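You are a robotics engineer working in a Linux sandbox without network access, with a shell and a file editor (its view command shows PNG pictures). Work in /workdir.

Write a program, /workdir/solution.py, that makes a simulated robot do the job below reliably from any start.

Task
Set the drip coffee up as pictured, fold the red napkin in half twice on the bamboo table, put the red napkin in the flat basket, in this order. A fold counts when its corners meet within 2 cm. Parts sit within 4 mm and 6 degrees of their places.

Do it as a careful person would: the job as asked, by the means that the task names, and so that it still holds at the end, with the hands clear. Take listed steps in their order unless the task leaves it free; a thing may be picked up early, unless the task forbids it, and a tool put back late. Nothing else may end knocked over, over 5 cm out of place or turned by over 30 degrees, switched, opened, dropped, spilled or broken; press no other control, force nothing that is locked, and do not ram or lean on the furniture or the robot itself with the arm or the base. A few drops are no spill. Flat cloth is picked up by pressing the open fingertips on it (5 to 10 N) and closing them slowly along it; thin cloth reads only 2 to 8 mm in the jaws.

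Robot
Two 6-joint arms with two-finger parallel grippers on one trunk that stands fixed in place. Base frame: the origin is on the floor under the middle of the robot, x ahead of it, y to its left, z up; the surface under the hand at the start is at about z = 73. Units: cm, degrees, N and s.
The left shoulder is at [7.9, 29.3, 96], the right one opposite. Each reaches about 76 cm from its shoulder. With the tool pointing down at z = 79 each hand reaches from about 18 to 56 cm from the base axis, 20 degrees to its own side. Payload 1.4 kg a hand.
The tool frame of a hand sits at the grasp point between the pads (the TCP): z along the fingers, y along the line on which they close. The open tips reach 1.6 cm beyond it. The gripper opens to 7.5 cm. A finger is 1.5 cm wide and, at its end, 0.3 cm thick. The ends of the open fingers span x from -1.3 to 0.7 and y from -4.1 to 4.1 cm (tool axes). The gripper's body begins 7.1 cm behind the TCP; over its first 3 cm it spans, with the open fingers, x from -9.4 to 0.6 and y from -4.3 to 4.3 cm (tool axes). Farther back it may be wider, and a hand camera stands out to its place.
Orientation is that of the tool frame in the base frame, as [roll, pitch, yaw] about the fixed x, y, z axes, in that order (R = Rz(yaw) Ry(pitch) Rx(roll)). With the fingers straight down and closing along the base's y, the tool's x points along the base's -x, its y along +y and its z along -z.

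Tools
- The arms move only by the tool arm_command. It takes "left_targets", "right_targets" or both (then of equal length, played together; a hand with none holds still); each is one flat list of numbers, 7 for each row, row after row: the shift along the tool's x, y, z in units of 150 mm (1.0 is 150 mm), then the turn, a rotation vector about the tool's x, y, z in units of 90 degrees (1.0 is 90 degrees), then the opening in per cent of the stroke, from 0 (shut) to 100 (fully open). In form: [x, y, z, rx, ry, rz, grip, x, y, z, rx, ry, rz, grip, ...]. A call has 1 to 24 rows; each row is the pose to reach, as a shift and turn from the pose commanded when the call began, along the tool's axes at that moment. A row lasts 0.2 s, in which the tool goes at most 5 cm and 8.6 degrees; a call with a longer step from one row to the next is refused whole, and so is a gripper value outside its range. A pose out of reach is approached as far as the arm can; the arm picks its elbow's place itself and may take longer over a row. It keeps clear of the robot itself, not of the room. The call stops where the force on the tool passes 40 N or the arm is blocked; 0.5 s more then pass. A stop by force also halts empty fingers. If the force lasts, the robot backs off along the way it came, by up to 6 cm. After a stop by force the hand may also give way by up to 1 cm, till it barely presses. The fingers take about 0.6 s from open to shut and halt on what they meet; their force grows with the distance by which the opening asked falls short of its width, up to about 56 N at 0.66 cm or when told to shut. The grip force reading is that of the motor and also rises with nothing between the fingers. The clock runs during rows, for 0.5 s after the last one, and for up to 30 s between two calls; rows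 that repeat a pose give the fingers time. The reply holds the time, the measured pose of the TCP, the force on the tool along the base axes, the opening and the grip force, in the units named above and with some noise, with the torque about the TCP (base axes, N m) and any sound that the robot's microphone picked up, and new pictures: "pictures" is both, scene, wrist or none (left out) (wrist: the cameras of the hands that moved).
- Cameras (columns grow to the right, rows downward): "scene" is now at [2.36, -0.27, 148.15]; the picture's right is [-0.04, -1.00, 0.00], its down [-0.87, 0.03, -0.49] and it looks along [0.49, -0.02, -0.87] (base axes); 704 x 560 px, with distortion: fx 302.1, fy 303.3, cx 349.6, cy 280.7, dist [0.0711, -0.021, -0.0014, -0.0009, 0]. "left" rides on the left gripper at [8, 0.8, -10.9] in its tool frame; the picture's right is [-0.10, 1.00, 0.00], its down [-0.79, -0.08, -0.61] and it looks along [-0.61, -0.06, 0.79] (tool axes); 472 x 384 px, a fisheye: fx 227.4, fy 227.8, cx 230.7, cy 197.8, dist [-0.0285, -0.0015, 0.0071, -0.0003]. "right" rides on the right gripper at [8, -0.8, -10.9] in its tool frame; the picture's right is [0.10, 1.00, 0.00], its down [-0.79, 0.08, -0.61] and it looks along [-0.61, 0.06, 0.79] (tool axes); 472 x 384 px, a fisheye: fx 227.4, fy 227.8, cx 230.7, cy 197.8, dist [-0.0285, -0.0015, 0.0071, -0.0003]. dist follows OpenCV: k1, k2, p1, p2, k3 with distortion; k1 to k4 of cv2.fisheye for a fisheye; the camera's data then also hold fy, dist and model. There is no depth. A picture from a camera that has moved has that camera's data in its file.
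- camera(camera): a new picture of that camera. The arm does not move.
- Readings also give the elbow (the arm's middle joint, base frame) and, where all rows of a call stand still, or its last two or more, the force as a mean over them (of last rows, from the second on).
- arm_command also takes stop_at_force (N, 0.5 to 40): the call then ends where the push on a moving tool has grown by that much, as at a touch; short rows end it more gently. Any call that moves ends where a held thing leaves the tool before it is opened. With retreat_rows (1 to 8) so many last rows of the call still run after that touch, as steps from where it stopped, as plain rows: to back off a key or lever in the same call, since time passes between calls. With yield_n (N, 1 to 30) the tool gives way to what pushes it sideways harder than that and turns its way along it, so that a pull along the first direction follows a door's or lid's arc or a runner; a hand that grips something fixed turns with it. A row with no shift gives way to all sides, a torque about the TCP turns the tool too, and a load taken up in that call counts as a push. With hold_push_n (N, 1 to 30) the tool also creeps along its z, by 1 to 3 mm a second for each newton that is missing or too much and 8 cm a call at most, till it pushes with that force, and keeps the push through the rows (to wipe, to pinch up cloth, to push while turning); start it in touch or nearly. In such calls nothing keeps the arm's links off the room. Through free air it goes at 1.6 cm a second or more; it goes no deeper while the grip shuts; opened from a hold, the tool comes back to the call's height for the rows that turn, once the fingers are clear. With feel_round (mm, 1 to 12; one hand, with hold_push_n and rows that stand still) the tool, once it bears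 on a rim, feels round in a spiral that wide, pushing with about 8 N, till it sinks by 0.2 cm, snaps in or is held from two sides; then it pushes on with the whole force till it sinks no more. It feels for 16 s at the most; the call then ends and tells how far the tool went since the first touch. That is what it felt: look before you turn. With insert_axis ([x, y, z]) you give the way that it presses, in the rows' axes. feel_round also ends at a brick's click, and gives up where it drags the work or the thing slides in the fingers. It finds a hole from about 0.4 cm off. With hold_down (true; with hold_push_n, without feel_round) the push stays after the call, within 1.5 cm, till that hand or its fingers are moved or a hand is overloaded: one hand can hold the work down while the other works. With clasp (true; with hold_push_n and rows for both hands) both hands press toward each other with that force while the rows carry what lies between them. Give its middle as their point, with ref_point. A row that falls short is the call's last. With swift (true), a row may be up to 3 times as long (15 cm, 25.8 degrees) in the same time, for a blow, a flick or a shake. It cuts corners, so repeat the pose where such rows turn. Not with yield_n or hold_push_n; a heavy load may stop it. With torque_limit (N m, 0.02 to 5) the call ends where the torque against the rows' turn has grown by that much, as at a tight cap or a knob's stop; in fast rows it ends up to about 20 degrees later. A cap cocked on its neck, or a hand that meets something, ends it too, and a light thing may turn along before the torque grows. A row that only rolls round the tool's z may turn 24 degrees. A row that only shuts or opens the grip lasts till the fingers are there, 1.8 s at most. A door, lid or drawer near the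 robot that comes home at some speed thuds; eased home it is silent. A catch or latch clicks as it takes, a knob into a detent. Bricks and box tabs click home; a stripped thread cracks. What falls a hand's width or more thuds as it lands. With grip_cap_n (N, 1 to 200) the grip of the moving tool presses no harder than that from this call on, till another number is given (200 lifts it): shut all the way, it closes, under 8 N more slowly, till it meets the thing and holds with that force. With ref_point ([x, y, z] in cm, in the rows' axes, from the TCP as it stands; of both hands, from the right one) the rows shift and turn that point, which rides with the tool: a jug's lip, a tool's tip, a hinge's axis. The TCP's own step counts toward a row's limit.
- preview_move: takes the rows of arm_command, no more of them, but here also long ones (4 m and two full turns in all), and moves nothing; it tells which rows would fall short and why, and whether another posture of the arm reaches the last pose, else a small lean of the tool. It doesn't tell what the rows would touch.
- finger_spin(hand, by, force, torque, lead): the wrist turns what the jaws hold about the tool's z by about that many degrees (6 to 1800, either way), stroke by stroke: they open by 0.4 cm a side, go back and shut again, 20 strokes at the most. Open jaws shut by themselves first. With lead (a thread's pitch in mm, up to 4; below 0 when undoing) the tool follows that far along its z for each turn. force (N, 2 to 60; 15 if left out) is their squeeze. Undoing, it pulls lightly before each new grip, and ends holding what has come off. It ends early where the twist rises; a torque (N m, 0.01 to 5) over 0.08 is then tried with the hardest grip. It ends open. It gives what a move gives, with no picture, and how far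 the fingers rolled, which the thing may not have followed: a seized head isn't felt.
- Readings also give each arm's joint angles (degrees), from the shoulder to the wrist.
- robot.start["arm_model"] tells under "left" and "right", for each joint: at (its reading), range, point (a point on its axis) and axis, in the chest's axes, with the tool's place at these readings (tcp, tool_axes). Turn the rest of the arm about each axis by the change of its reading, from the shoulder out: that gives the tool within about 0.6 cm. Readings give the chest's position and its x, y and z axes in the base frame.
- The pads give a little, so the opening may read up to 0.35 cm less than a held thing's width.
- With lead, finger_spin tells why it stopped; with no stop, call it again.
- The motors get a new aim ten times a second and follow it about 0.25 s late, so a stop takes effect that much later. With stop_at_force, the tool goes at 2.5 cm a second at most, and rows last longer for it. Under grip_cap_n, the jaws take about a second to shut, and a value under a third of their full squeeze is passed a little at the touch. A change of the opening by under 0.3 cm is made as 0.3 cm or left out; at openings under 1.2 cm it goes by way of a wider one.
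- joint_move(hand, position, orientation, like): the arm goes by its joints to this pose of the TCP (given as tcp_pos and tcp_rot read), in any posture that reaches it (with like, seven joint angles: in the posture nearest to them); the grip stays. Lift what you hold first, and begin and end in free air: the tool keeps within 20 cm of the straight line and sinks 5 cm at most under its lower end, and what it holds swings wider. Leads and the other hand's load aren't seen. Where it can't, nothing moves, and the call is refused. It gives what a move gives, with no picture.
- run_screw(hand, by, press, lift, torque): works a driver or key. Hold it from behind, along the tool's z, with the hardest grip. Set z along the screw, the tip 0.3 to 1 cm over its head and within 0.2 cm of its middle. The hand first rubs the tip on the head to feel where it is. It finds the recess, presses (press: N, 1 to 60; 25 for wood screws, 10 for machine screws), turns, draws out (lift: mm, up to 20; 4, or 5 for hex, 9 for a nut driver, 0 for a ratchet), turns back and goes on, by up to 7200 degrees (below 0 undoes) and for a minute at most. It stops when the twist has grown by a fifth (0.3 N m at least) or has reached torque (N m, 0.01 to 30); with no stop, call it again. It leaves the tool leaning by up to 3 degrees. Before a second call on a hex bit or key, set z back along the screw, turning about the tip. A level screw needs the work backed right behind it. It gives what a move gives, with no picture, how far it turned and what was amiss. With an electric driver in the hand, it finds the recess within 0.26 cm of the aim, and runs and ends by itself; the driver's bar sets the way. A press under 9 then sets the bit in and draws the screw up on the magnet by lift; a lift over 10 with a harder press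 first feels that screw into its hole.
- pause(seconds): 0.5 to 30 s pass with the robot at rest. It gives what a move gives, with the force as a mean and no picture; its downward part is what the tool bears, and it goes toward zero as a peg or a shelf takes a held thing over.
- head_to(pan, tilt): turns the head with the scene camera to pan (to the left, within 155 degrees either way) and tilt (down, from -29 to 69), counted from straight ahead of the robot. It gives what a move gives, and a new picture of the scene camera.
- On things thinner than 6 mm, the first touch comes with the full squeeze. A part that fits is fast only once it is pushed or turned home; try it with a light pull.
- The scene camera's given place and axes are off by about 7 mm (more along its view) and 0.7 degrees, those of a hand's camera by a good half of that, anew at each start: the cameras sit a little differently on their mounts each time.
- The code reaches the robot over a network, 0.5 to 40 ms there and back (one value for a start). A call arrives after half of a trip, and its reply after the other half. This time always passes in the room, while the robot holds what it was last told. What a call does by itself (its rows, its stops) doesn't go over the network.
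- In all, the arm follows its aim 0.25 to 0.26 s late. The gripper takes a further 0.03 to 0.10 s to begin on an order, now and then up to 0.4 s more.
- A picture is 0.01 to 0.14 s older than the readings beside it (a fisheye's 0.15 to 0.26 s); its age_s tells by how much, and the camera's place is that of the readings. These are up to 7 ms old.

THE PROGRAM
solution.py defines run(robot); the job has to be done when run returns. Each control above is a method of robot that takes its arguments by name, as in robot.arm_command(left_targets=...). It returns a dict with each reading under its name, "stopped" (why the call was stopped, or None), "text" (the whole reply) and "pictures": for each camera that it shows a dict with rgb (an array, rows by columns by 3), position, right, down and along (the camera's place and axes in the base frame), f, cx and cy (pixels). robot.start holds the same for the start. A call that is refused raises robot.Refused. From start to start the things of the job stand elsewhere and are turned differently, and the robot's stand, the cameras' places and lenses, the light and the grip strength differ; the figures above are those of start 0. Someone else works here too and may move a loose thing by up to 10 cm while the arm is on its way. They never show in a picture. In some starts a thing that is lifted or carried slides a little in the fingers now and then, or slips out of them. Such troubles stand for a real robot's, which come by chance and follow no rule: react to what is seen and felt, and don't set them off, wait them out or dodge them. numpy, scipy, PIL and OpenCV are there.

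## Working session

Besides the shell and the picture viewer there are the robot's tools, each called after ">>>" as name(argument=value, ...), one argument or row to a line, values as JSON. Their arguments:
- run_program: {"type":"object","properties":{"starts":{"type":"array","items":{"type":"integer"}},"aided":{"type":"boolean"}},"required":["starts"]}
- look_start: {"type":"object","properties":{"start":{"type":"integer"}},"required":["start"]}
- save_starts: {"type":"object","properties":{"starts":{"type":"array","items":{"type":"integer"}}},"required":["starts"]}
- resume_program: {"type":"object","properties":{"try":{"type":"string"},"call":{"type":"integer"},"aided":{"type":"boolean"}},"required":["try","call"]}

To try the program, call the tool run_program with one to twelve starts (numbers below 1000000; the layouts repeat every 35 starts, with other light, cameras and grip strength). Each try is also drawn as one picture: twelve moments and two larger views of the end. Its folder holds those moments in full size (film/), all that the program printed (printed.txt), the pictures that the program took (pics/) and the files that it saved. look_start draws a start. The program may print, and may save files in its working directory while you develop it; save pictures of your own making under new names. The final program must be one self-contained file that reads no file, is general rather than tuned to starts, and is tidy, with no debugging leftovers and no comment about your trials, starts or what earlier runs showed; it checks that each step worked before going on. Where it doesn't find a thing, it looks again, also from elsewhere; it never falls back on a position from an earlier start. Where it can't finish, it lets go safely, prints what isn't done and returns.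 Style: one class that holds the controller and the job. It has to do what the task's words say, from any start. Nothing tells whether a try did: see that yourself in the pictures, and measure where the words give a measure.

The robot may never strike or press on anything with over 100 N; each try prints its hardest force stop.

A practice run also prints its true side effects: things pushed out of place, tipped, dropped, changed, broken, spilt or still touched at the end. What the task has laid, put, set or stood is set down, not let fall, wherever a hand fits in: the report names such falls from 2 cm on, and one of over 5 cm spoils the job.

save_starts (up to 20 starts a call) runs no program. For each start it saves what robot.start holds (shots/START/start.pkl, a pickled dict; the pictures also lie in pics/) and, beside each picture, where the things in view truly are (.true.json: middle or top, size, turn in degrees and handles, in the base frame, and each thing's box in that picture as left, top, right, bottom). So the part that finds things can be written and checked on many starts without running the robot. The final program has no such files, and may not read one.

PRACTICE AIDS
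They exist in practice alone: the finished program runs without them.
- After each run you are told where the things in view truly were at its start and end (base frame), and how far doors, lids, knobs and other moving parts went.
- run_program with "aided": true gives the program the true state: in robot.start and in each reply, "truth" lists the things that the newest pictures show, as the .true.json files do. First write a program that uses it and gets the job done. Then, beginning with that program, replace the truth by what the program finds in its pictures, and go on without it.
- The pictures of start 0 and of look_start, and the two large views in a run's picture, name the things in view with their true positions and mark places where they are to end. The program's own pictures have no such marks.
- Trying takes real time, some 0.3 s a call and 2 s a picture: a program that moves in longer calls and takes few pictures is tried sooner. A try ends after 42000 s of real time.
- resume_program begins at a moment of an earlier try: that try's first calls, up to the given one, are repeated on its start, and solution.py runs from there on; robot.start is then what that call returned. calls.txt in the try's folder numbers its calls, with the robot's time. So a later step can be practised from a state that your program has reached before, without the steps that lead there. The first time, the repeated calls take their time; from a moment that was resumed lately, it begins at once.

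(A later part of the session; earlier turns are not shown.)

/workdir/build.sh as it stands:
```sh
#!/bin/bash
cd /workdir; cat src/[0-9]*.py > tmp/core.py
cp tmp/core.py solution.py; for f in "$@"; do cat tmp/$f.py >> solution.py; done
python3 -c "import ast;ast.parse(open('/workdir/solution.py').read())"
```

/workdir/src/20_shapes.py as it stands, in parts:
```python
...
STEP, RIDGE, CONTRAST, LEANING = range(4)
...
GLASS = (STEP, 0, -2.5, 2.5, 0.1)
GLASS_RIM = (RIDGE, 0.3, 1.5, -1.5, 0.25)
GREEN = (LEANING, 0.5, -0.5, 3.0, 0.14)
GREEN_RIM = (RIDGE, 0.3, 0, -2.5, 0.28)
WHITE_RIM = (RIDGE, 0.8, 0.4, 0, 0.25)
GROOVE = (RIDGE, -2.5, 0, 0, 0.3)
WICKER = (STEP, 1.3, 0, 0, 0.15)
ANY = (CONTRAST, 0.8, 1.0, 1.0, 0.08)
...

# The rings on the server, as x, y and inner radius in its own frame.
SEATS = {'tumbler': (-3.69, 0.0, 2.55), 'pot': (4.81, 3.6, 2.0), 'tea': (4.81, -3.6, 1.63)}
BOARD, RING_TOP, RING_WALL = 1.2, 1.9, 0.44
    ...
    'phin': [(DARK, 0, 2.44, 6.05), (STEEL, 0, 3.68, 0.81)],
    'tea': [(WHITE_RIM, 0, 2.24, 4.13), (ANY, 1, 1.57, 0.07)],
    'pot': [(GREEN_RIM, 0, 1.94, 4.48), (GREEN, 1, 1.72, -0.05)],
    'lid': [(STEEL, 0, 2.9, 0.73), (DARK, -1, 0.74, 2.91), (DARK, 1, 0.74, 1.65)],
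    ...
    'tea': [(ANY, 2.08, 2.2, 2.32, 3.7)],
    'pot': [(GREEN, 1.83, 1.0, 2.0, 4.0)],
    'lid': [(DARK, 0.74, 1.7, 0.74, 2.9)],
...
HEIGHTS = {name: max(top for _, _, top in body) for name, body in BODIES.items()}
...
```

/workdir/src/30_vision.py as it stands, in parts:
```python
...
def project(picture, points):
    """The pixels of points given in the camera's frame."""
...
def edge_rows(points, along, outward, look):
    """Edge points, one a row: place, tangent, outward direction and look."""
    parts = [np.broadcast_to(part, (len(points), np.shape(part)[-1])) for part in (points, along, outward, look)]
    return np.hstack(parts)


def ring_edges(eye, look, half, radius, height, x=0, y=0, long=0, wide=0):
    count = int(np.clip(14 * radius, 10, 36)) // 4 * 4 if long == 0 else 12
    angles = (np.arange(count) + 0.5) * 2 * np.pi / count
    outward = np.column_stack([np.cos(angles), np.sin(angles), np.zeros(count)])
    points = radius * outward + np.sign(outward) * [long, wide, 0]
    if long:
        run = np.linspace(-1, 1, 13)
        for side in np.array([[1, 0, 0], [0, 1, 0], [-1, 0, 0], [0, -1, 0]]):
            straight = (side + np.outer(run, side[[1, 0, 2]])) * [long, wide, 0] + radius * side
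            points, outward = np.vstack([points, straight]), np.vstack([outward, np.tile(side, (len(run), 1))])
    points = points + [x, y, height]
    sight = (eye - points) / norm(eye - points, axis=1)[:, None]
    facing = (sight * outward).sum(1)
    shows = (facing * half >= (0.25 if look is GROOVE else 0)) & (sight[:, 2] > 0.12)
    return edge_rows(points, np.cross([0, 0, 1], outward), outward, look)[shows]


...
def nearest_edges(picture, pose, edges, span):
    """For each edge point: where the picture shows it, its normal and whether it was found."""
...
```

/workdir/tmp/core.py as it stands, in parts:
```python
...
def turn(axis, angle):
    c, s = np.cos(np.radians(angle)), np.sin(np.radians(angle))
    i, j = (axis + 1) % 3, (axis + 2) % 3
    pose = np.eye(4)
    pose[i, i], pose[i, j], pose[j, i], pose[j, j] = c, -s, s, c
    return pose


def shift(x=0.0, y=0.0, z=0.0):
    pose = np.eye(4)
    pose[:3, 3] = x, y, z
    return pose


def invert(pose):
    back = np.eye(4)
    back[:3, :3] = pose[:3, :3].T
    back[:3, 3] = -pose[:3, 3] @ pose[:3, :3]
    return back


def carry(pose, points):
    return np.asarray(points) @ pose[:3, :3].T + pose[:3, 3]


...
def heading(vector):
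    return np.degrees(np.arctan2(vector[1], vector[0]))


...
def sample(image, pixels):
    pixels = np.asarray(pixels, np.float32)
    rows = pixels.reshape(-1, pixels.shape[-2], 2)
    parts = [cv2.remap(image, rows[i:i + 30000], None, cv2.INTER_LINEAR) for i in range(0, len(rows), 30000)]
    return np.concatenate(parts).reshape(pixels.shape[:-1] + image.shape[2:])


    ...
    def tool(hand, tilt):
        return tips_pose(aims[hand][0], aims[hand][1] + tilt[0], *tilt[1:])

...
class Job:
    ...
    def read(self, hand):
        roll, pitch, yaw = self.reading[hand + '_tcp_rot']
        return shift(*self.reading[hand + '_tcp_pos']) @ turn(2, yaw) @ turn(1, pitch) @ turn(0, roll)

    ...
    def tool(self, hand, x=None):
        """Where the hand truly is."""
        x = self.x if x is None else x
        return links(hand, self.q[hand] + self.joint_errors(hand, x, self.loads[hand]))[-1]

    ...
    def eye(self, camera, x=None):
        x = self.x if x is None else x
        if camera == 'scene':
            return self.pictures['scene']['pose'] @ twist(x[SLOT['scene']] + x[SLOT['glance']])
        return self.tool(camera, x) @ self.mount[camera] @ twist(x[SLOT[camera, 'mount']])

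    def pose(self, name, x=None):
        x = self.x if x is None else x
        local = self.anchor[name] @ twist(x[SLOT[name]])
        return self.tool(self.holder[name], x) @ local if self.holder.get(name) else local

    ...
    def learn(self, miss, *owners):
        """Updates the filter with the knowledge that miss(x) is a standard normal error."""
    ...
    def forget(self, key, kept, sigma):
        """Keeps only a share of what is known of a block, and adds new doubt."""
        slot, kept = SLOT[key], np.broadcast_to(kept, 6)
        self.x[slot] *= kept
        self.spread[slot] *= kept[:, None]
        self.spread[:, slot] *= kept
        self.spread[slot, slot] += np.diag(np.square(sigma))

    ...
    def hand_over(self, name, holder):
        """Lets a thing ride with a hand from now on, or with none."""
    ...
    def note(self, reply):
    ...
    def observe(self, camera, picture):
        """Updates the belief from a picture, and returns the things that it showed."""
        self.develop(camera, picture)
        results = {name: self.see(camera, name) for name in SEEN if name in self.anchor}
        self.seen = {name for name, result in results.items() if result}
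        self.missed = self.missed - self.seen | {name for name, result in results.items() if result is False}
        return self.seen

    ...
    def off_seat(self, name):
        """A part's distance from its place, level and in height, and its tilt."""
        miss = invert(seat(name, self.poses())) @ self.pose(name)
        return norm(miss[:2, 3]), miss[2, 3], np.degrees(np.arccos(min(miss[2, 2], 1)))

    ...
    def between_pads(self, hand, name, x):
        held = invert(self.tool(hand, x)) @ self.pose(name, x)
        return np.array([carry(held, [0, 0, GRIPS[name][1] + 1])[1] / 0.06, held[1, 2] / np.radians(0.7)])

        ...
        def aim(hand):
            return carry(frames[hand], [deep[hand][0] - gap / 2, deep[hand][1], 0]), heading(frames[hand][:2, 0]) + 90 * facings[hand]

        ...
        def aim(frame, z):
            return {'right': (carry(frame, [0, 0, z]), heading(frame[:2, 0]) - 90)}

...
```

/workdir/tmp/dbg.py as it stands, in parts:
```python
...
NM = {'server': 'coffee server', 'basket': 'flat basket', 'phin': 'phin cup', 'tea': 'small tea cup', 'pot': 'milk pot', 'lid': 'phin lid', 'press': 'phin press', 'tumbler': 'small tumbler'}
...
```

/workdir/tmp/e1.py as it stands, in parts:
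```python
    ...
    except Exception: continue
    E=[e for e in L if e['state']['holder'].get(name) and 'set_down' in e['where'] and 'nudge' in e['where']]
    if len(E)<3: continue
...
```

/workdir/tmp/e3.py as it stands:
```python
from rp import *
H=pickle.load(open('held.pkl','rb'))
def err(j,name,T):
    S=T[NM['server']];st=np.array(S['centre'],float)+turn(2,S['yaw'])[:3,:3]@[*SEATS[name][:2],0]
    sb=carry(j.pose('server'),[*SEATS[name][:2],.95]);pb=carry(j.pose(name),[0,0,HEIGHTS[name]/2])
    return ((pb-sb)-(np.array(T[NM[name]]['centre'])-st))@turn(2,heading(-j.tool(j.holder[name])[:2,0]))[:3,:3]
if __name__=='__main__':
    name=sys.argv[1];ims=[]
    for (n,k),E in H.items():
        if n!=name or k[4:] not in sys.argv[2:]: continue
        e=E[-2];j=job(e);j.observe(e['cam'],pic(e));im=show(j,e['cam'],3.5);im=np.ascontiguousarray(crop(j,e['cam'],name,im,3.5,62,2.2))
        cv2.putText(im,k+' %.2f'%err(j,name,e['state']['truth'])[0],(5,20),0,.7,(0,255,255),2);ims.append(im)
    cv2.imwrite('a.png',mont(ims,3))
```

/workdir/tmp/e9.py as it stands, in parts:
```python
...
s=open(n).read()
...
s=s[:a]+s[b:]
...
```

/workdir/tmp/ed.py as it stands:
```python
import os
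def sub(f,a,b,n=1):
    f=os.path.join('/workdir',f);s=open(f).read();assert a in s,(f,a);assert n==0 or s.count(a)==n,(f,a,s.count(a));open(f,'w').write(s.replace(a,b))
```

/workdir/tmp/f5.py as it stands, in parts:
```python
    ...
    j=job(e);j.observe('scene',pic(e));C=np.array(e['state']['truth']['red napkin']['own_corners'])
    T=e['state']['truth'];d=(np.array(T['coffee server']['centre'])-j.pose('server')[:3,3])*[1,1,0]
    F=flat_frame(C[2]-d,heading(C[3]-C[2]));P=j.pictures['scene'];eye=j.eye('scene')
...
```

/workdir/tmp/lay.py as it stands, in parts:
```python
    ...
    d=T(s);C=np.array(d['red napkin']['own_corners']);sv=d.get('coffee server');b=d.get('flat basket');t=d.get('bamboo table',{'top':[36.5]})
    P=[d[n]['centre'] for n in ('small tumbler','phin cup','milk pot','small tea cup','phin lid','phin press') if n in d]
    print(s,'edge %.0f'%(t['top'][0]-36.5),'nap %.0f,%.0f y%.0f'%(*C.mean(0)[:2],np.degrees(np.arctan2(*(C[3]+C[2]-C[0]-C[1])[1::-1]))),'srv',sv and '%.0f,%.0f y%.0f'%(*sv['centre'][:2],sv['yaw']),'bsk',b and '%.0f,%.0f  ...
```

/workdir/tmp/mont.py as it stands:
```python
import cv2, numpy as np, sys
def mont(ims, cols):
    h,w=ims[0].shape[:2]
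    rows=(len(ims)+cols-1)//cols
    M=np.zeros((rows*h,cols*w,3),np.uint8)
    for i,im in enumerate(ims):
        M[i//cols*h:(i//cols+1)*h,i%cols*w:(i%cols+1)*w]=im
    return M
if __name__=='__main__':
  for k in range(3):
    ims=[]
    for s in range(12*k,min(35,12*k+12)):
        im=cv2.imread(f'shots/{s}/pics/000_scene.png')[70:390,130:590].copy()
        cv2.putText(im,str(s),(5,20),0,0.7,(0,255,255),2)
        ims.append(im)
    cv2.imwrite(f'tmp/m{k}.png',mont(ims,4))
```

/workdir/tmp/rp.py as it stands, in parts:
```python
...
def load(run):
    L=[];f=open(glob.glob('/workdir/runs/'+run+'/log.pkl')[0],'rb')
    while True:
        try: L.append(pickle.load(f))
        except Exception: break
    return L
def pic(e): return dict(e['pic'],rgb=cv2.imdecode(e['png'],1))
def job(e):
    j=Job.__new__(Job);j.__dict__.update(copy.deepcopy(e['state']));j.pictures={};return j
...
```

View /workdir/tmp/a.png

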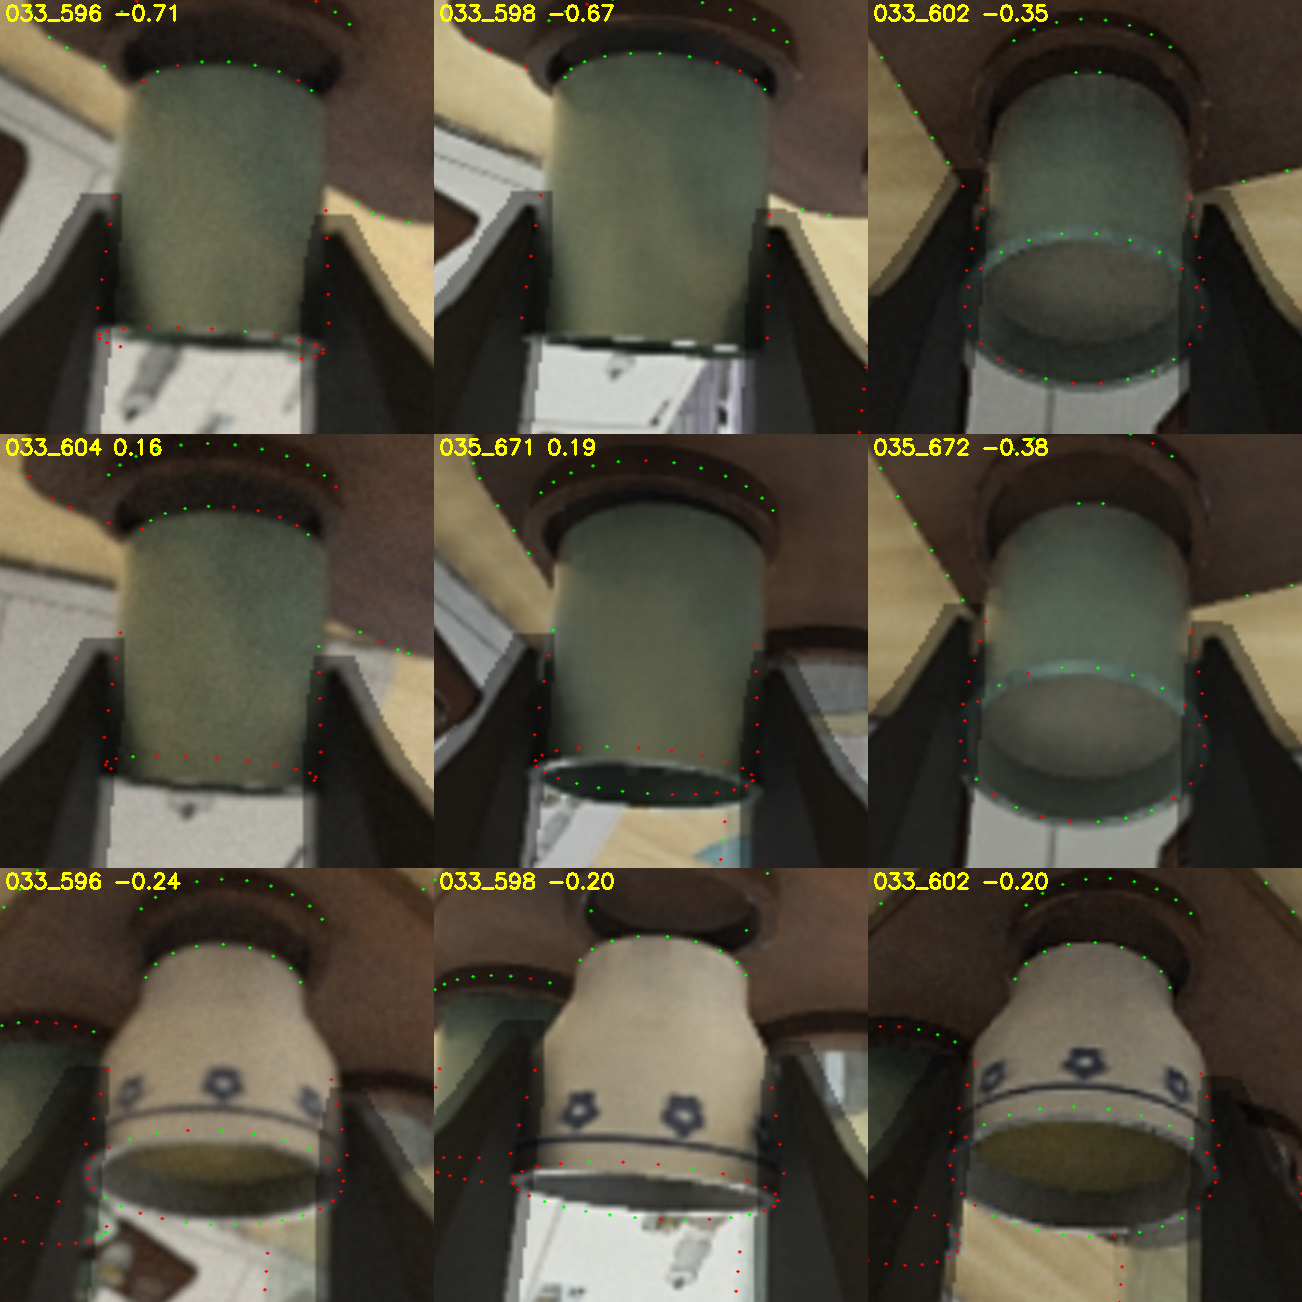

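```bash
cd /workdir/tmp; python3 - <<'E'
from ed import sub
f='/workdir/src/30_vision.py'
sub(f,'''    shows = (facing * half >= (0.25 if look is GROOVE else 0)) & (sight[:, 2] > 0.12)
    return edge_rows(points, np.cross([0, 0, 1], outward), outward, look)[shows]''','''    shows = (facing * half >= (0.25 if look in (GROOVE, LIP) else 0)) & (sight[:, 2] > 0.12 - (look is LIP))
    return edge_rows(points, np.cross([0, 0, 1], outward), outward - [0, 0, look is LIP], look)[shows]''')
f='/workdir/src/20_shapes.py'
sub(f,"GROOVE = (","LIP = (STEP, -1.5, 0, 0, 0.06)\nGROOVE = (")
E
cd ..; ./build.sh dbg vars x2; cd tmp; cat > e4.py <<'E'
from e3 import *
name=sys.argv[1]
G={'pot':[('r',LIP,1,2.02,4.45),('r',GREEN,1,1.72,-.05),('r',GREEN_RIM,1,1.94,4.48),('r',GREEN_RIM,-1,1.94,4.48),('w',GREEN,1.8,.5,1.88,2.0)],
'tea':[('r',LIP,1,2.3,4.1),('r',ANY,1,1.57,.07),('r',WHITE_RIM,1,2.24,4.13),('r',WHITE_RIM,-1,2.24,4.13),('w',ANY,1.57,.3,1.6,1.3)],
'tumbler':[('r',GLASS,1,2.46,.07),('r',GLASS,1,2.17,.73),('r',GLASS,-1,2.17,.73),('r',GLASS_RIM,1,2.64,7.7),('r',GLASS_RIM,-1,2.64,7.7),('w',GLASS,2.52,1,2.7,5)]}[name]
rows=[]
for (n,k),E in H.items():
    if n!=name: continue
    e=E[-3];j=job(e);j.observe(e['cam'],pic(e));T=e['state']['truth'];p=j.pictures[e['cam']];eye=j.eye(e['cam'])
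    R=turn(2,heading(-j.tool(e['cam'])[:2,0]))[:3,:3];er=err(j,name,T)
    mid=carry(j.pose(name),[0,0,HEIGHTS[name]/2])-R@er;P=shift(*mid)@turn(2,heading(R[:2,0]))@shift(z=-HEIGHTS[name]/2)
    rel=invert(eye)@P;ey=invert(rel)[:3,3];s='%s el%3.0f t%s e%5.2f'%(k[4:],np.degrees(np.arctan2(ey[2]-HEIGHTS[name],norm(ey[:2]))),T[NM[name]].get('tilt'),er[0])
    for g in G:
        ed=(ring_edges if g[0]=='r' else wall_edges)(ey,*g[1:])
        if g[0]=='r': ed=ed[abs(ed[:,1])<.7*g[3]]
        if len(ed)==0: s+=' |     -   ';continue
        px,nm,f=nearest_edges(p,rel,ed,5);p0=project(p,carry(rel,ed[:,:3]));r=((px-p0)*nm).sum(1)/p['f']*norm(carry(rel,ed[:,:3]),axis=1)
        s+=' | %5.2f %d/%d'%(np.median(r[f]) if f.any() else np.nan,f.sum(),len(f))
    rows.append(s)
print(*sorted(rows,key=lambda s:int(s[6:9])),sep='\n')
E
python3 e4.py pot; python3 e4.py tea
```

```text
666 el -1 t0 e-0.39 | -0.02 6/6 |  0.15 1/6 |     -    |     -    |  0.11 5/8
561 el  3 t1 e-0.19 |   nan 0/6 |  0.13 5/6 |     -    |     -    |  0.07 6/8
563 el  3 t2 e 0.05 | -0.23 6/6 |  0.14 4/6 |     -    |     -    |  0.03 6/8
597 el  3 t1 e-0.26 |  0.01 4/6 |  0.18 3/6 |     -    |     -    |  0.08 6/8
674 el  3 t1 e 0.06 | -0.26 1/6 |  0.07 5/6 |     -    |     -    |  0.01 8/8
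598 el  4 t1 e-0.11 | -0.03 1/6 |  0.18 4/6 |     -    |     -    |  0.04 6/8
668 el  4 t0 e-0.04 | -0.23 6/6 |  0.17 5/6 |     -    |     -    |  0.05 7/8
569 el  6 t2 e-0.01 | -0.05 2/6 |  0.11 6/6 | -0.21 3/6 |     -    | -0.02 8/8
581 el  6 t3 e-0.01 |  0.13 5/6 |  0.15 5/6 | -0.13 2/2 |     -    |  0.02 7/8
604 el  6 t3 e 0.15 |   nan 0/6 |  0.16 5/6 |   nan 0/1 |     -    | -0.04 6/8
607 el  6 t2 e-0.10 | -0.01 1/6 |  0.14 5/6 | -0.14 5/6 |     -    |  0.08 7/8
605 el  7 t3 e 0.03 | -0.11 1/6 |  0.11 6/6 | -0.22 2/6 |     -    |  0.13 7/8
675 el  7 t2 e-0.08 |  0.01 1/6 |  0.20 3/6 | -0.20 3/6 |  0.09 4/6 | -0.02 5/8
596 el  8 t3 e-0.71 | -0.09 2/6 |  0.16 2/6 | -0.19 2/6 |  0.05 5/6 |  0.07 7/8
579 el 10 t1 e 0.19 | -0.02 6/6 |  0.10 4/6 | -0.26 6/6 | -0.28 5/6 |  0.06 7/8
671 el 11 t1 e 0.24 |  0.02 3/6 |  0.08 6/6 | -0.07 2/6 | -0.15 6/6 |  0.10 6/8
594 el 12 t3 e 0.05 | -0.10 4/6 |  0.11 6/6 | -0.29 1/6 | -0.31 5/6 |  0.05 8/8
566 el 14 t1 e-0.16 |  0.06 3/6 |  0.14 6/6 |  0.05 3/6 | -0.15 5/6 |  0.11 6/8
595 el 14 t2 e-0.25 |   nan 0/6 |  0.19 3/6 |  0.12 5/6 | -0.11 6/6 | -0.01 8/8
665 el 15 t1 e-0.32 |  0.06 1/6 |  0.20 5/6 |  0.11 4/6 | -0.08 6/6 | -0.10 3/8
602 el 38 t1 e-0.31 |  0.08 4/6 |  0.15 6/6 |  0.07 6/6 |  0.16 2/6 | -0.02 7/8
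672 el 39 t1 e-0.30 |  0.08 3/6 |  0.21 5/6 |  0.06 6/6 |  0.01 1/6 | -0.05 6/8
598 el 11 t3 e-0.17 |  0.23 8/8 |  0.09 4/4 |  0.04 6/6 | -0.03 6/6 |  0.11 5/6
569 el 12 t4 e-0.23 |  0.25 5/8 |  0.13 4/4 |  0.02 5/6 | -0.07 6/6 |  0.11 4/6
604 el 13 t4 e-0.30 |  0.17 8/8 |  0.06 4/4 | -0.05 6/6 |  0.01 6/6 |  0.08 4/6
668 el 13 t2 e-0.23 |  0.24 8/8 |  0.07 4/4 | -0.02 6/6 |  0.03 5/6 |  0.12 6/6
563 el 16 t3 e-0.09 |  0.27 6/8 |  0.10 4/4 |  0.09 6/6 | -0.07 6/6 |  0.13 5/6
666 el 18 t3 e-0.13 |  0.23 8/8 |  0.08 4/4 |  0.06 6/6 | -0.01 6/6 |  0.09 4/6
561 el 19 t2 e-0.05 |  0.22 8/8 |  0.04 4/4 |  0.06 6/6 |  0.04 6/6 |  0.11 5/6
671 el 19 t3 e-0.11 |  0.22 8/8 |  0.07 4/4 |  0.03 6/6 | -0.02 6/6 |  0.10 4/6
594 el 20 t2 e-0.07 |  0.24 8/8 |  0.08 4/4 |  0.09 6/6 | -0.04 6/6 |  0.12 5/6
597 el 20 t3 e-0.16 |   nan 0/8 |  0.13 4/4 |  0.13 5/6 |  0.15 6/6 |  0.12 4/6
596 el 21 t2 e-0.25 |  0.27 1/8 |  0.17 4/4 |  0.10 6/6 | -0.07 6/6 |  0.16 4/6
566 el 22 t2 e-0.20 |  0.23 8/8 |  0.09 4/4 |  0.00 6/6 |  0.01 6/6 |  0.09 4/6
674 el 23 t2 e-0.10 |  0.20 8/8 |  0.05 4/4 |  0.04 6/6 |  0.02 6/6 |  0.10 4/6
581 el 25 t3 e-0.21 |  0.21 8/8 |  0.07 4/4 | -0.00 6/6 |  0.04 6/6 |  0.11 4/6
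595 el 25 t3 e-0.23 |  0.25 6/8 |  0.13 4/4 |  0.07 5/6 |  0.01 6/6 |  0.15 4/6
675 el 25 t3 e-0.33 |  0.25 7/8 |  0.14 4/4 |  0.09 6/6 |  0.00 6/6 |  0.15 4/6
672 el 26 t3 e-0.29 |  0.21 8/8 |  0.12 4/4 |  0.05 5/6 | -0.01 6/6 |  0.14 4/6
602 el 28 t2 e-0.21 |  0.20 8/8 |  0.07 4/4 |  0.04 6/6 |  0.04 6/6 |  0.12 4/6
605 el 28 t2 e-0.26 |  0.21 8/8 |  0.08 4/4 |  0.03 6/6 |  0.07 6/6 |  0.14 4/6
607 el 28 t2 e-0.28 |  0.24 2/8 |  0.12 4/4 |  0.10 6/6 | -0.01 6/6 |  0.15 4/6
579 el 29 t2 e-0.22 |  0.23 8/8 |  0.08 4/4 |  0.07 6/6 |  0.04 5/6 |  0.14 4/6
```

```bash
cd /workdir/tmp; cat > e5.py <<'E'
from e3 import *
name='pot'
for (n,k),E in H.items():
    if n!=name or k[4:] not in ('604','561','595','596','674','672'): continue
    e=E[-3];j=job(e);j.observe(e['cam'],pic(e));T=e['state']['truth'];p=j.pictures[e['cam']];eye=j.eye(e['cam'])
    R=turn(2,heading(-j.tool(e['cam'])[:2,0]))[:3,:3];er=err(j,name,T)
    mid=carry(j.pose(name),[0,0,2.3])-R@er;P=shift(*mid)@turn(2,heading(R[:2,0]))@shift(z=-2.4)
    rel=invert(eye)@P;z=np.arange(3.9,5.2,.08);u=project(p,carry(rel,np.column_stack([-2.02+0*z,0*z,z])))
    v=sample(p['planes'],u[None])[0];print(k,u[7],sample(p['clear'],u[None])[0][7],'tilt',T[NM[name]].get('tilt'))
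    for c in range(3): print('   ',*['%3.0f'%(100*x) for x in v[:,c]])
print('   ',*['%3.0f'%(100*x) for x in z])
E
python3 e5.py
```

```text
032_561 [228.95 200.54] 1.0 tilt 1
     52  53  52  52  52  52  52  52  52  47  37  41  77 108 115 113 109
    -29 -29 -29 -29 -29 -30 -30 -31 -29 -26 -23 -19 -12  -9  -9  -9  -8
      2   3   3   3   3   3   3   4   3   1  -2  -0   3   4   5   5   4
033_595 [227.71 192.87] 1.0 tilt 2
     57  57  57  57  57  58  58  57  52  49  51  48  35  24  21  21  21
    -17 -17 -17 -17 -18 -18 -17 -14 -10  -7  -6  -7  -8  -7  -5  -4  -4
     -8  -8  -8  -8  -7  -7  -8  -8  -9  -7  -4  -3  -5  -9 -10 -10 -11
033_596 [237.83 192.76] 1.0 tilt 3
     53  52  53  53  53  53  52  52  53  53  53  42  25  26  52  91 112
    -23 -24 -24 -24 -23 -22 -23 -23 -23 -21 -17 -14 -14  -9  -6  -5  -6
     -3  -4  -3  -3  -3  -3  -2  -2  -3  -3  -2  -3  -5  -4  -1   1   1
033_604 [228.18 204.1 ] 1.0 tilt 3
     49  49  49  49  49  48  48  48  48  47  40  32  50  80  99 103 103
    -22 -22 -23 -24 -25 -25 -25 -24 -24 -22 -20 -16  -9  -6  -6  -6  -5
     -3  -2  -2  -2  -2  -2  -2  -1  -1  -1  -2  -2  -0   1   2   2   2
035_672 [226.74 179.27] 1.0 tilt 1
     63  63  63  63  63  63  64  67  70  71  65  58  55  55  56  56  55
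     -9  -9  -9  -9  -9  -8  -6  -4  -2  -2  -5  -8 -12 -13 -14 -14 -13
    -12 -12 -12 -12 -12 -13 -15 -16 -17 -15 -12  -7  -2  -0  -0   0   0
035_674 [228.56 199.92] 1.0 tilt 1
     46  46  45  46  46  46  46  46  47  41  23  19  58 100 109 109 109
    -20 -20 -20 -20 -20 -22 -22 -22 -21 -18 -13  -3   1   1   0   0   0
     -6  -6  -7  -6  -6  -6  -5  -4  -4  -5  -8  -9  -5  -3  -3  -3  -3
    390 398 406 414 422 430 438 446 454 462 470 478 486 494 502 510 518
```

```bash
cd /workdir/tmp; cat > e2.py <<'E'
# cache the pictures from reaching for a part to its third nudge
from rp import *
out={}
for d in sorted(sum((glob.glob('/workdir/runs/'+a+'*') for a in ('032','033','035')),[])):
    try: L=load(d.split('/')[-1])
    except Exception: continue
    for name in ('pot','tea','tumbler'):
        k=[i for i,e in enumerate(L) if e['state']['holder'].get(name) and 'set_down' in e['where'] and 'nudge' in e['where']]
        if len(k)<3 or NM[name] not in L[k[2]]['state']['truth']: continue
        a=max(i for i in range(k[0]) if L[i]['where'].endswith('take>travel'))
        out[name,d[-12:].replace('start','')]=L[a:k[2]+1]
pickle.dump(out,open('held.pkl','wb'));print(len(out))
E
python3 e2.py; cat > e6.py <<'E'
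from e3 import *
def replay(name,E):
    j=job(E[0]);r=[]
    for n in list(j.anchor):
        if n=='basket': pass
    for e in E:
        h=e['state']['holder'].get(name)
        if h and not j.holder.get(name):
            j.forget(name,1,[.15,.15,.03,1.5,1.5,0]);j.learn(lambda x:j.between_pads(h,name,x),h,name);j.hand_over(name,h)
        j.note(e['state']['reading']);j.observe(e['cam'],pic(e))
    return err(j,name,E[-1]['state']['truth'])
def test(name):
    R=np.array([replay(name,E) for (n,k),E in H.items() if n==name]);print(name,'mean',R.mean(0),'sd',R.std(0),np.sort(R[:,0]),flush=True)
if __name__=='__main__':
    for a in sys.argv[2:]: exec(a)
    test(sys.argv[1])
E
python3 - <<'E'
from ed import sub
f='/workdir/src/30_vision.py'
sub(f,'''    shows = (facing * half >= (0.25 if look in (GROOVE, LIP) else 0)) & (sight[:, 2] > 0.12 - (look is LIP))
    return edge_rows(points, np.cross([0, 0, 1], outward), outward - [0, 0, look is LIP], look)[shows]''','''    lowest, highest = SLOPES.get(look, (0.12, 1))
    shows = (facing * half >= 0.25 * (look in (GROOVE, SKYLINE))) & (sight[:, 2] > lowest) & (sight[:, 2] <= highest)
    return edge_rows(points, np.cross([0, 0, 1], outward), outward, look)[shows]''')
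f='/workdir/src/20_shapes.py'
sub(f,"LIP = (STEP, -1.5, 0, 0, 0.06)\n","SKYLINE = (CONTRAST, 0.8, 0.5, 0.5, 0.08)\n")
sub(f,"\n# The rings on the server,","# The slopes of the line of sight between which an edge shows, where they aren't the usual ones.\nSLOPES = {GREEN_RIM: (0.2, 1), SKYLINE: (-0.05, 0.2)}\n\n# The rings on the server,")
E
cd ..; ./build.sh dbg vars x2; cd tmp; (time python3 e6.py pot "c.SLOPES.clear()") 2>&1 | grep -v "^$\|user\|sys" & python3 e6.py pot "c.RINGS['pot'].append((SKYLINE,-1,2.0,4.6))" ; wait
```

```text
69
pot mean [-0.17 -0.01 -0.08] sd [0.11 0.05 0.1 ] [-0.39 -0.36 -0.31 -0.27 -0.24 -0.22 -0.21 -0.2  -0.2  -0.19 -0.16 -0.16 -0.16 -0.14 -0.14 -0.14 -0.1  -0.06 -0.02 -0.02 -0.    0.01]
pot mean [-0.14 -0.01 -0.1 ] sd [0.17 0.05 0.13] [-0.53 -0.39 -0.31 -0.27 -0.27 -0.24 -0.23 -0.23 -0.22 -0.21 -0.17 -0.17 -0.14 -0.12 -0.08 -0.05 -0.    0.01  0.05  0.05  0.15  0.22]
real	0m45.412s
```

```bash
cd /workdir/tmp; S="c.RINGS['pot']=[(GREEN_RIM,0,1.94,4.48),(SKYLINE,-1,2.0,4.6),(GREEN,1,%s,-.05)];c.WALLS['pot']=[(GREEN,%s)]"
( python3 e6.py pot "$(printf "$S" 1.72 '1.89,.5,2.02,4')";  python3 e6.py pot "$(printf "$S" 1.82 '1.89,.5,2.02,4')"; python3 e6.py pot "$(printf "$S" 1.82 '1.83,1,2,4')";python3 e6.py tumbler ) > o1.txt &
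( python3 e6.py tea; python3 e6.py tea "c.WALLS['tea'].append((ANY,1.69,.3,1.72,1.3))"; python3 e6.py tea "c.RINGS['tea'][1]=(ANY,1,1.67,.04)"; python3 e6.py tea "c.WALLS['tea'].append((ANY,1.69,.3,1.72,1.3));c.RINGS['tea'][1]=(ANY,1,1.67,.04)" ) > o2.txt; wait; cat o1.txt o2.txt
```

```text
pot mean [-0.09 -0.02 -0.11] sd [0.11 0.05 0.08] [-0.4  -0.27 -0.23 -0.17 -0.15 -0.14 -0.14 -0.12 -0.11 -0.1  -0.08 -0.07 -0.07 -0.07 -0.05 -0.04 -0.04  0.    0.05  0.06  0.07  0.08]
pot mean [ 0.03 -0.01 -0.11] sd [0.12 0.05 0.09] [-0.27 -0.15 -0.14 -0.11 -0.04 -0.02 -0.01  0.    0.01  0.04  0.04  0.04  0.05  0.07  0.08  0.09  0.1   0.16  0.16  0.17  0.22  0.23]
pot mean [ 0.01 -0.01 -0.12] sd [0.18 0.05 0.1 ] [-0.55 -0.28 -0.12 -0.12 -0.09 -0.06 -0.05 -0.05 -0.01  0.01  0.02  0.03  0.05  0.07  0.08  0.12  0.13  0.14  0.16  0.19  0.21  0.27]
tumbler mean [ 0.06  0.   -0.04] sd [0.24 0.07 0.19] [-0.09 -0.06 -0.05 -0.04 -0.03 -0.   -0.    0.    0.    0.01  0.01  0.02  0.02  0.02  0.03  0.03  0.04  0.05  0.05  0.05  0.06  0.07  0.07  0.07  0.08  1.27]
tea mean [-0.19 -0.02  0.04] sd [0.06 0.05 0.04] [-0.31 -0.29 -0.29 -0.25 -0.23 -0.22 -0.22 -0.2  -0.2  -0.2  -0.19 -0.19 -0.18 -0.18 -0.16 -0.13 -0.13 -0.12 -0.1  -0.1  -0.07]
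tea mean [-0.18 -0.02  0.04] sd [0.07 0.05 0.05] [-0.31 -0.28 -0.28 -0.23 -0.23 -0.22 -0.21 -0.2  -0.19 -0.18 -0.18 -0.18 -0.16 -0.15 -0.13 -0.12 -0.12 -0.11 -0.09 -0.07 -0.06]
tea mean [ 0.07 -0.01 -0.04] sd [0.07 0.05 0.05] [-0.05 -0.05 -0.04  0.02  0.02  0.02  0.02  0.02  0.04  0.05  0.07  0.07  0.08  0.08  0.1   0.13  0.13  0.13  0.17  0.17  0.18]
tea mean [ 0.06 -0.01 -0.04] sd [0.07 0.06 0.05] [-0.08 -0.07 -0.04  0.01  0.01  0.02  0.02  0.03  0.04  0.05  0.06  0.07  0.08  0.09  0.12  0.13  0.14  0.14  0.16  0.17  0.18]
```

```bash
cd /workdir/tmp; python3 - <<'E'
from ed import sub
f='/workdir/src/20_shapes.py'
sub(f,"(ANY, 1, 1.57, 0.07)]","(ANY, 1, 1.64, 0.05)]")
sub(f,"(GREEN, 1, 1.72, -0.05)]","(SKYLINE, -1, 2.0, 4.6), (GREEN, 1, 1.8, -0.05)]")
sub(f,"(GREEN, 1.83, 1.0, 2.0, 4.0)","(GREEN, 1.89, 0.5, 2.02, 4.0)")
from rp import *
L=load('035_start665');last=None
for e in L:
    T=e['state']['truth'];v=np.array([*T['coffee server']['centre'][:2],T['coffee server']['yaw']/5,*T['phin lid']['centre']])
    if e['i']>66 and (last is None or abs(v-last).max()>.6): print(e['i'],e['n'],e['where'][-22:],v);last=v
E
```

```text
67 88 set_down>travel [ 54.5  -5.7 -18.2  54.7  -1.9  88.4]
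112 133 ecover>put_back>travel [ 43.6  -9.  -28.6  46.7  -6.8  88.4]
123 153 set_down>travel [ 43.6  -9.  -28.6  47.8  -6.1  88.5]
124 154 set_down>nudge [ 43.6  -9.  -28.6  47.   -6.6  88.4]
144 174 set_down>nudge [ 43.7  -8.8 -28.6  47.3  -5.9  88.4]
185 220 set_down>travel [ 43.9  -8.6 -28.6  48.2  -5.4  88.5]
186 221 set_down>nudge [ 43.9  -8.6 -28.6  47.   -6.1  88.4]
232 267 set_down>nudge [ 44.1  -8.3 -28.6  47.6  -5.5  88.4]
307 351 set_down>travel [ 44.4  -8.  -28.6  50.3  -4.5  88.5]
314 358 set_down>nudge [ 44.4  -8.  -28.6  50.5  -3.7  88.4]
324 368 set_down>nudge [ 44.4  -8.  -28.6  51.1  -3.8  88.4]
328 372 set_down>nudge [ 44.4  -8.  -28.6  50.5  -4.   88.4]
330 374 set_down>nudge [ 44.4  -8.  -28.6  51.3  -3.7  88.3]
343 387 set_down>nudge [ 44.4  -7.9 -28.6  51.9  -3.4  88.2]
347 391 set_down>nudge [ 44.4  -7.9 -28.6  64.5   1.7  74.5]
```

```bash
cd /workdir/tmp; sed -n '240,250p' ../runs/035_start665/out.txt | cut -c1-175 | sed -E 's/ w[0-9]+//; s/ +/ /g'; cat ../runs/035_start665/calls.txt | sed -n '130,136p' | cut -c1-200; python3 - <<'E'
from rp import *
L=load('035_start665');e=L[111];j=job(e);j.observe(e['cam'],pic(e));h='right'
print(j.off_seat('pot'),(j.aim[h]-j.read(h))[:3,3])
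E
sed -n '140,175p' ../runs/035_start667/out.txt | cut -c1-175 | sed -E 's/ w[0-9]+//; s/ +/ /g'
```

```text
 obs111 r ser:91 tea:62 pot:83 | pot off [-0.22 -0.15 0.56] tilt 0.5 ERR [-0.27 -0.15 -0.08] ttilt 1
#132 t308 set_down>nudge r 7 [ 57.18 -11.21 78.68] lag [ 0.33 0.07 -0.36] F [1.9, 0.4, 0.1] gap 4.03 32.6 
>> the pot does not go into its place
 obs112 r ser?31 tea!17/43 pot:68 tum?8 | pot off [-26.23 -6.35 0.24] tilt 0.5 ERR [-11.27 -3.17 -0.1 ] ttilt 1
#133 t313 recover>put_back>travel r 20 [ 31.13 -17.71 78.42] lag [-0.07 0.07 -0.04] F [-0.5, 0.1, -1.1] gap 4.03 32.1 
 obs113 r ser?30 tea!21/36 pot:76 | pot off [-25.99 -6.46 -0.9 ] tilt 0.2 ERR [-11.34 -3.07 -0.04] ttilt 1
#134 t315 recover>put_back>nudge r 6 [ 31.36 -17.82 77.28] lag [-0. 0.12 -0.05] F [0.7, -0.2, -0.2] gap 4.03 32.2 
 obs114 r ser?30 tea!19/36 pot:68 | pot off [-26.07 -6.58 -1.2 ] tilt 0.2 ERR [-11.34 -3. -0.14] ttilt 2
#135 t316 recover>put_back>nudge r 3 [ 31.24 -17.96 76.99] lag [ 0.04 0.13 -0.06] F [-0.2, -0.2, 0.9] gap 4.03 32.7 
#136 t319 recover>put_back>let_go>fingers r 5 [ 31.25 -17.94 77. ] lag [ 0.05 0.15 -0.05] F [-0.8, -0.1, 0.2] gap 4.43 0.0 
 obs115 r ser?29 tea!39/43 pot:74 | pot off [-26.04 -6.62 -1.18] tilt 1.5 ERR [-11.26 -3.09 -0.02] ttilt 0
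130 301.0 s arm_command
131 306.5 s arm_command
132 308.5 s arm_command
133 313.2 s arm_command
134 315.1 s arm_command
135 316.4 s arm_command
136 318.7 s arm_command
(np.float64(0.2666671016571208), np.float64(0.5574847240845884), np.float64(0.5427126642109652)) [-0.33 -0.07  0.36]
#93 t215 take>fingers r 4 [ 35.76 -16.33 76.68] lag [0.04 0.08 0.03] F [0.3, 0.4, -1.0] gap 4.56 0.1 
#94 t217 take>fingers r 3 [ 35.78 -16.33 76.69] lag [0.05 0.08 0.04] F [0.2, 0.0, -0.2] gap 4.03 32.7 
 obs59 r tea:62 pot:91 bas:72 | pot off [-28.84 -6.03 0.4 ] tilt 1.4 ERR [-0.04 0.25 -0.05] ttilt 1
#95 t219 take r 7 [ 35.23 -16.55 78.29] lag [-0.5 -0.18 -0.36] F [-0.2, -0.7, -1.1] gap 4.03 32.9 
#96 t221 set_down>travel r 27 [ 36.08 -16.42 82.78] lag [0. 0. 0.] F [-0.2, 0.4, 0.5] gap 0.64 0.0 stopped in row 6 (right hand): the held thing left the tool; the comma
>> the pot slipped out of the fingers
#97 t222 recover>fingers r 5 [ 36.08 -16.41 82.78] lag [-0.01 0.03 0. ] F [0.0, 0.4, 0.4] gap 2.16 0.0 
#98 t225 recover>survey>park>travel r 8 [ 35.99 -16.45 99.71] lag [-0.06 -0.05 -0.28] F [-0.8, 0.2, -0.9] gap 2.16 0.1 
#100 t228 recover>survey>park>travel r 12 [ 21.91 -40.84 100.14] lag [-0.1 0.12 0.12] F [-1.0, 0.5, -0.9] gap 2.16 0.1 
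 obs60 s ser:99 phi?47 tea:28/80 pot:52 bas:90 | pot off [-27.06 -6.42 -1.17] tilt 0.0 ERR [-2.01 0.73 0.18] ttilt 89
 obs61 r ser:93 tea:75 pot!4/28 bas:80 | pot off [-27.06 -6.42 -1.17] tilt 0.0 ERR [-2.01 0.73 0.18] ttilt 89
#103 t236 take>travel r 25 [ 37.14 -17.18 82.48] lag [ 0.15 -0.16 0.36] F [0.1, -0.4, 0.9] gap 6.3 0.0 
>> the pot has been moved
#104 t241 recover>survey>park>travel r 21 [ 22.03 -41.01 99.93] lag [ 0. -0.07 -0.04] F [-0.2, 0.7, 0.1] gap 6.3 0.1 
 obs62 s ser:98 phi?44 tea:78 pot:55 bas:93 | pot off [-27.06 -6.41 -1.17] tilt 0.0 ERR [-2. 0.74 0.18] ttilt 89
 obs63 r ser:92 tea:69 pot!4/21 bas:76 | pot off [-27.05 -6.41 -1.17] tilt 0.0 ERR [-2. 0.74 0.18] ttilt 89
#106 t248 take>travel r 24 [ 37.18 -17.33 82.34] lag [ 0.08 -0.19 0.18] F [-0.8, 0.5, 1.1] gap 6.3 0.1 
>> the pot has been moved
#107 t253 recover>survey>park>travel r 21 [ 22.19 -40.79 99.82] lag [ 0.16 0.13 -0.16] F [-0.8, 1.0, 0.9] gap 6.3 0.1 
 obs64 s ser:98 phi?47 tea:78 pot:55 bas:93 | pot off [-27.05 -6.4 -1.17] tilt 0.0 ERR [-2. 0.74 0.18] ttilt 89
 obs65 r ser:95 tea:73 pot!7/33 bas:73 | pot off [-27.05 -6.4 -1.17] tilt 0.0 ERR [-2. 0.74 0.18] ttilt 89
#109 t259 take>travel r 24 [ 37.21 -17.25 82.21] lag [ 0.09 -0.06 0.08] F [0.3, -0.7, 0.6] gap 6.3 0.1 
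>> the pot has been moved
#110 t264 recover>survey>park>travel r 21 [ 21.97 -40.87 99.87] lag [-0.06 0.05 -0.11] F [0.0, -0.1, 0.3] gap 6.3 0.1 
 obs66 s ser:99 phi?47 tea:76 pot:52 bas:90 | pot off [-27.05 -6.4 -1.17] tilt 0.0 ERR [-2. 0.75 0.18] ttilt 89
 obs67 r ser:95 tea:71 pot!4/30 bas:84 | pot off [-27.05 -6.4 -1.17] tilt 0.0 ERR [-2. 0.75 0.18] ttilt 89
#112 t271 take>travel r 24 [ 37.24 -17.18 82.37] lag [ 0.13 -0. 0.22] F [-0.1, 0.2, 0.9] gap 6.3 0.1 
>> the pot has been moved
#113 t276 recover>survey>park>travel r 21 [ 21.94 -40.85 99.87] lag [-0.1 0.07 -0.11] F [-0.4, -0.1, -0.7] gap 6.3 0.1 
 obs68 s ser:97 phi?47 tea:76 pot:52 bas:92 | pot off [-27.05 -6.4 -1.17] tilt 0.0 ERR [-2. 0.75 0.18] ttilt 89
 obs69 r ser:94 tea:73 pot!9/28 bas:70 | pot off [-27.05 -6.4 -1.17] tilt 0.0 ERR [-1.99 0.75 0.17] ttilt 89
#115 t283 take>travel r 24 [ 37.24 -17.07 82.41] lag [0.14 0.07 0.26] F [-0.4, 0.4, 1.6] gap 6.3 0.0 
>> the pot has been moved
Traceback (most recent call last):
 File "solution.py", line 1636, in run
 try: j.run()
```

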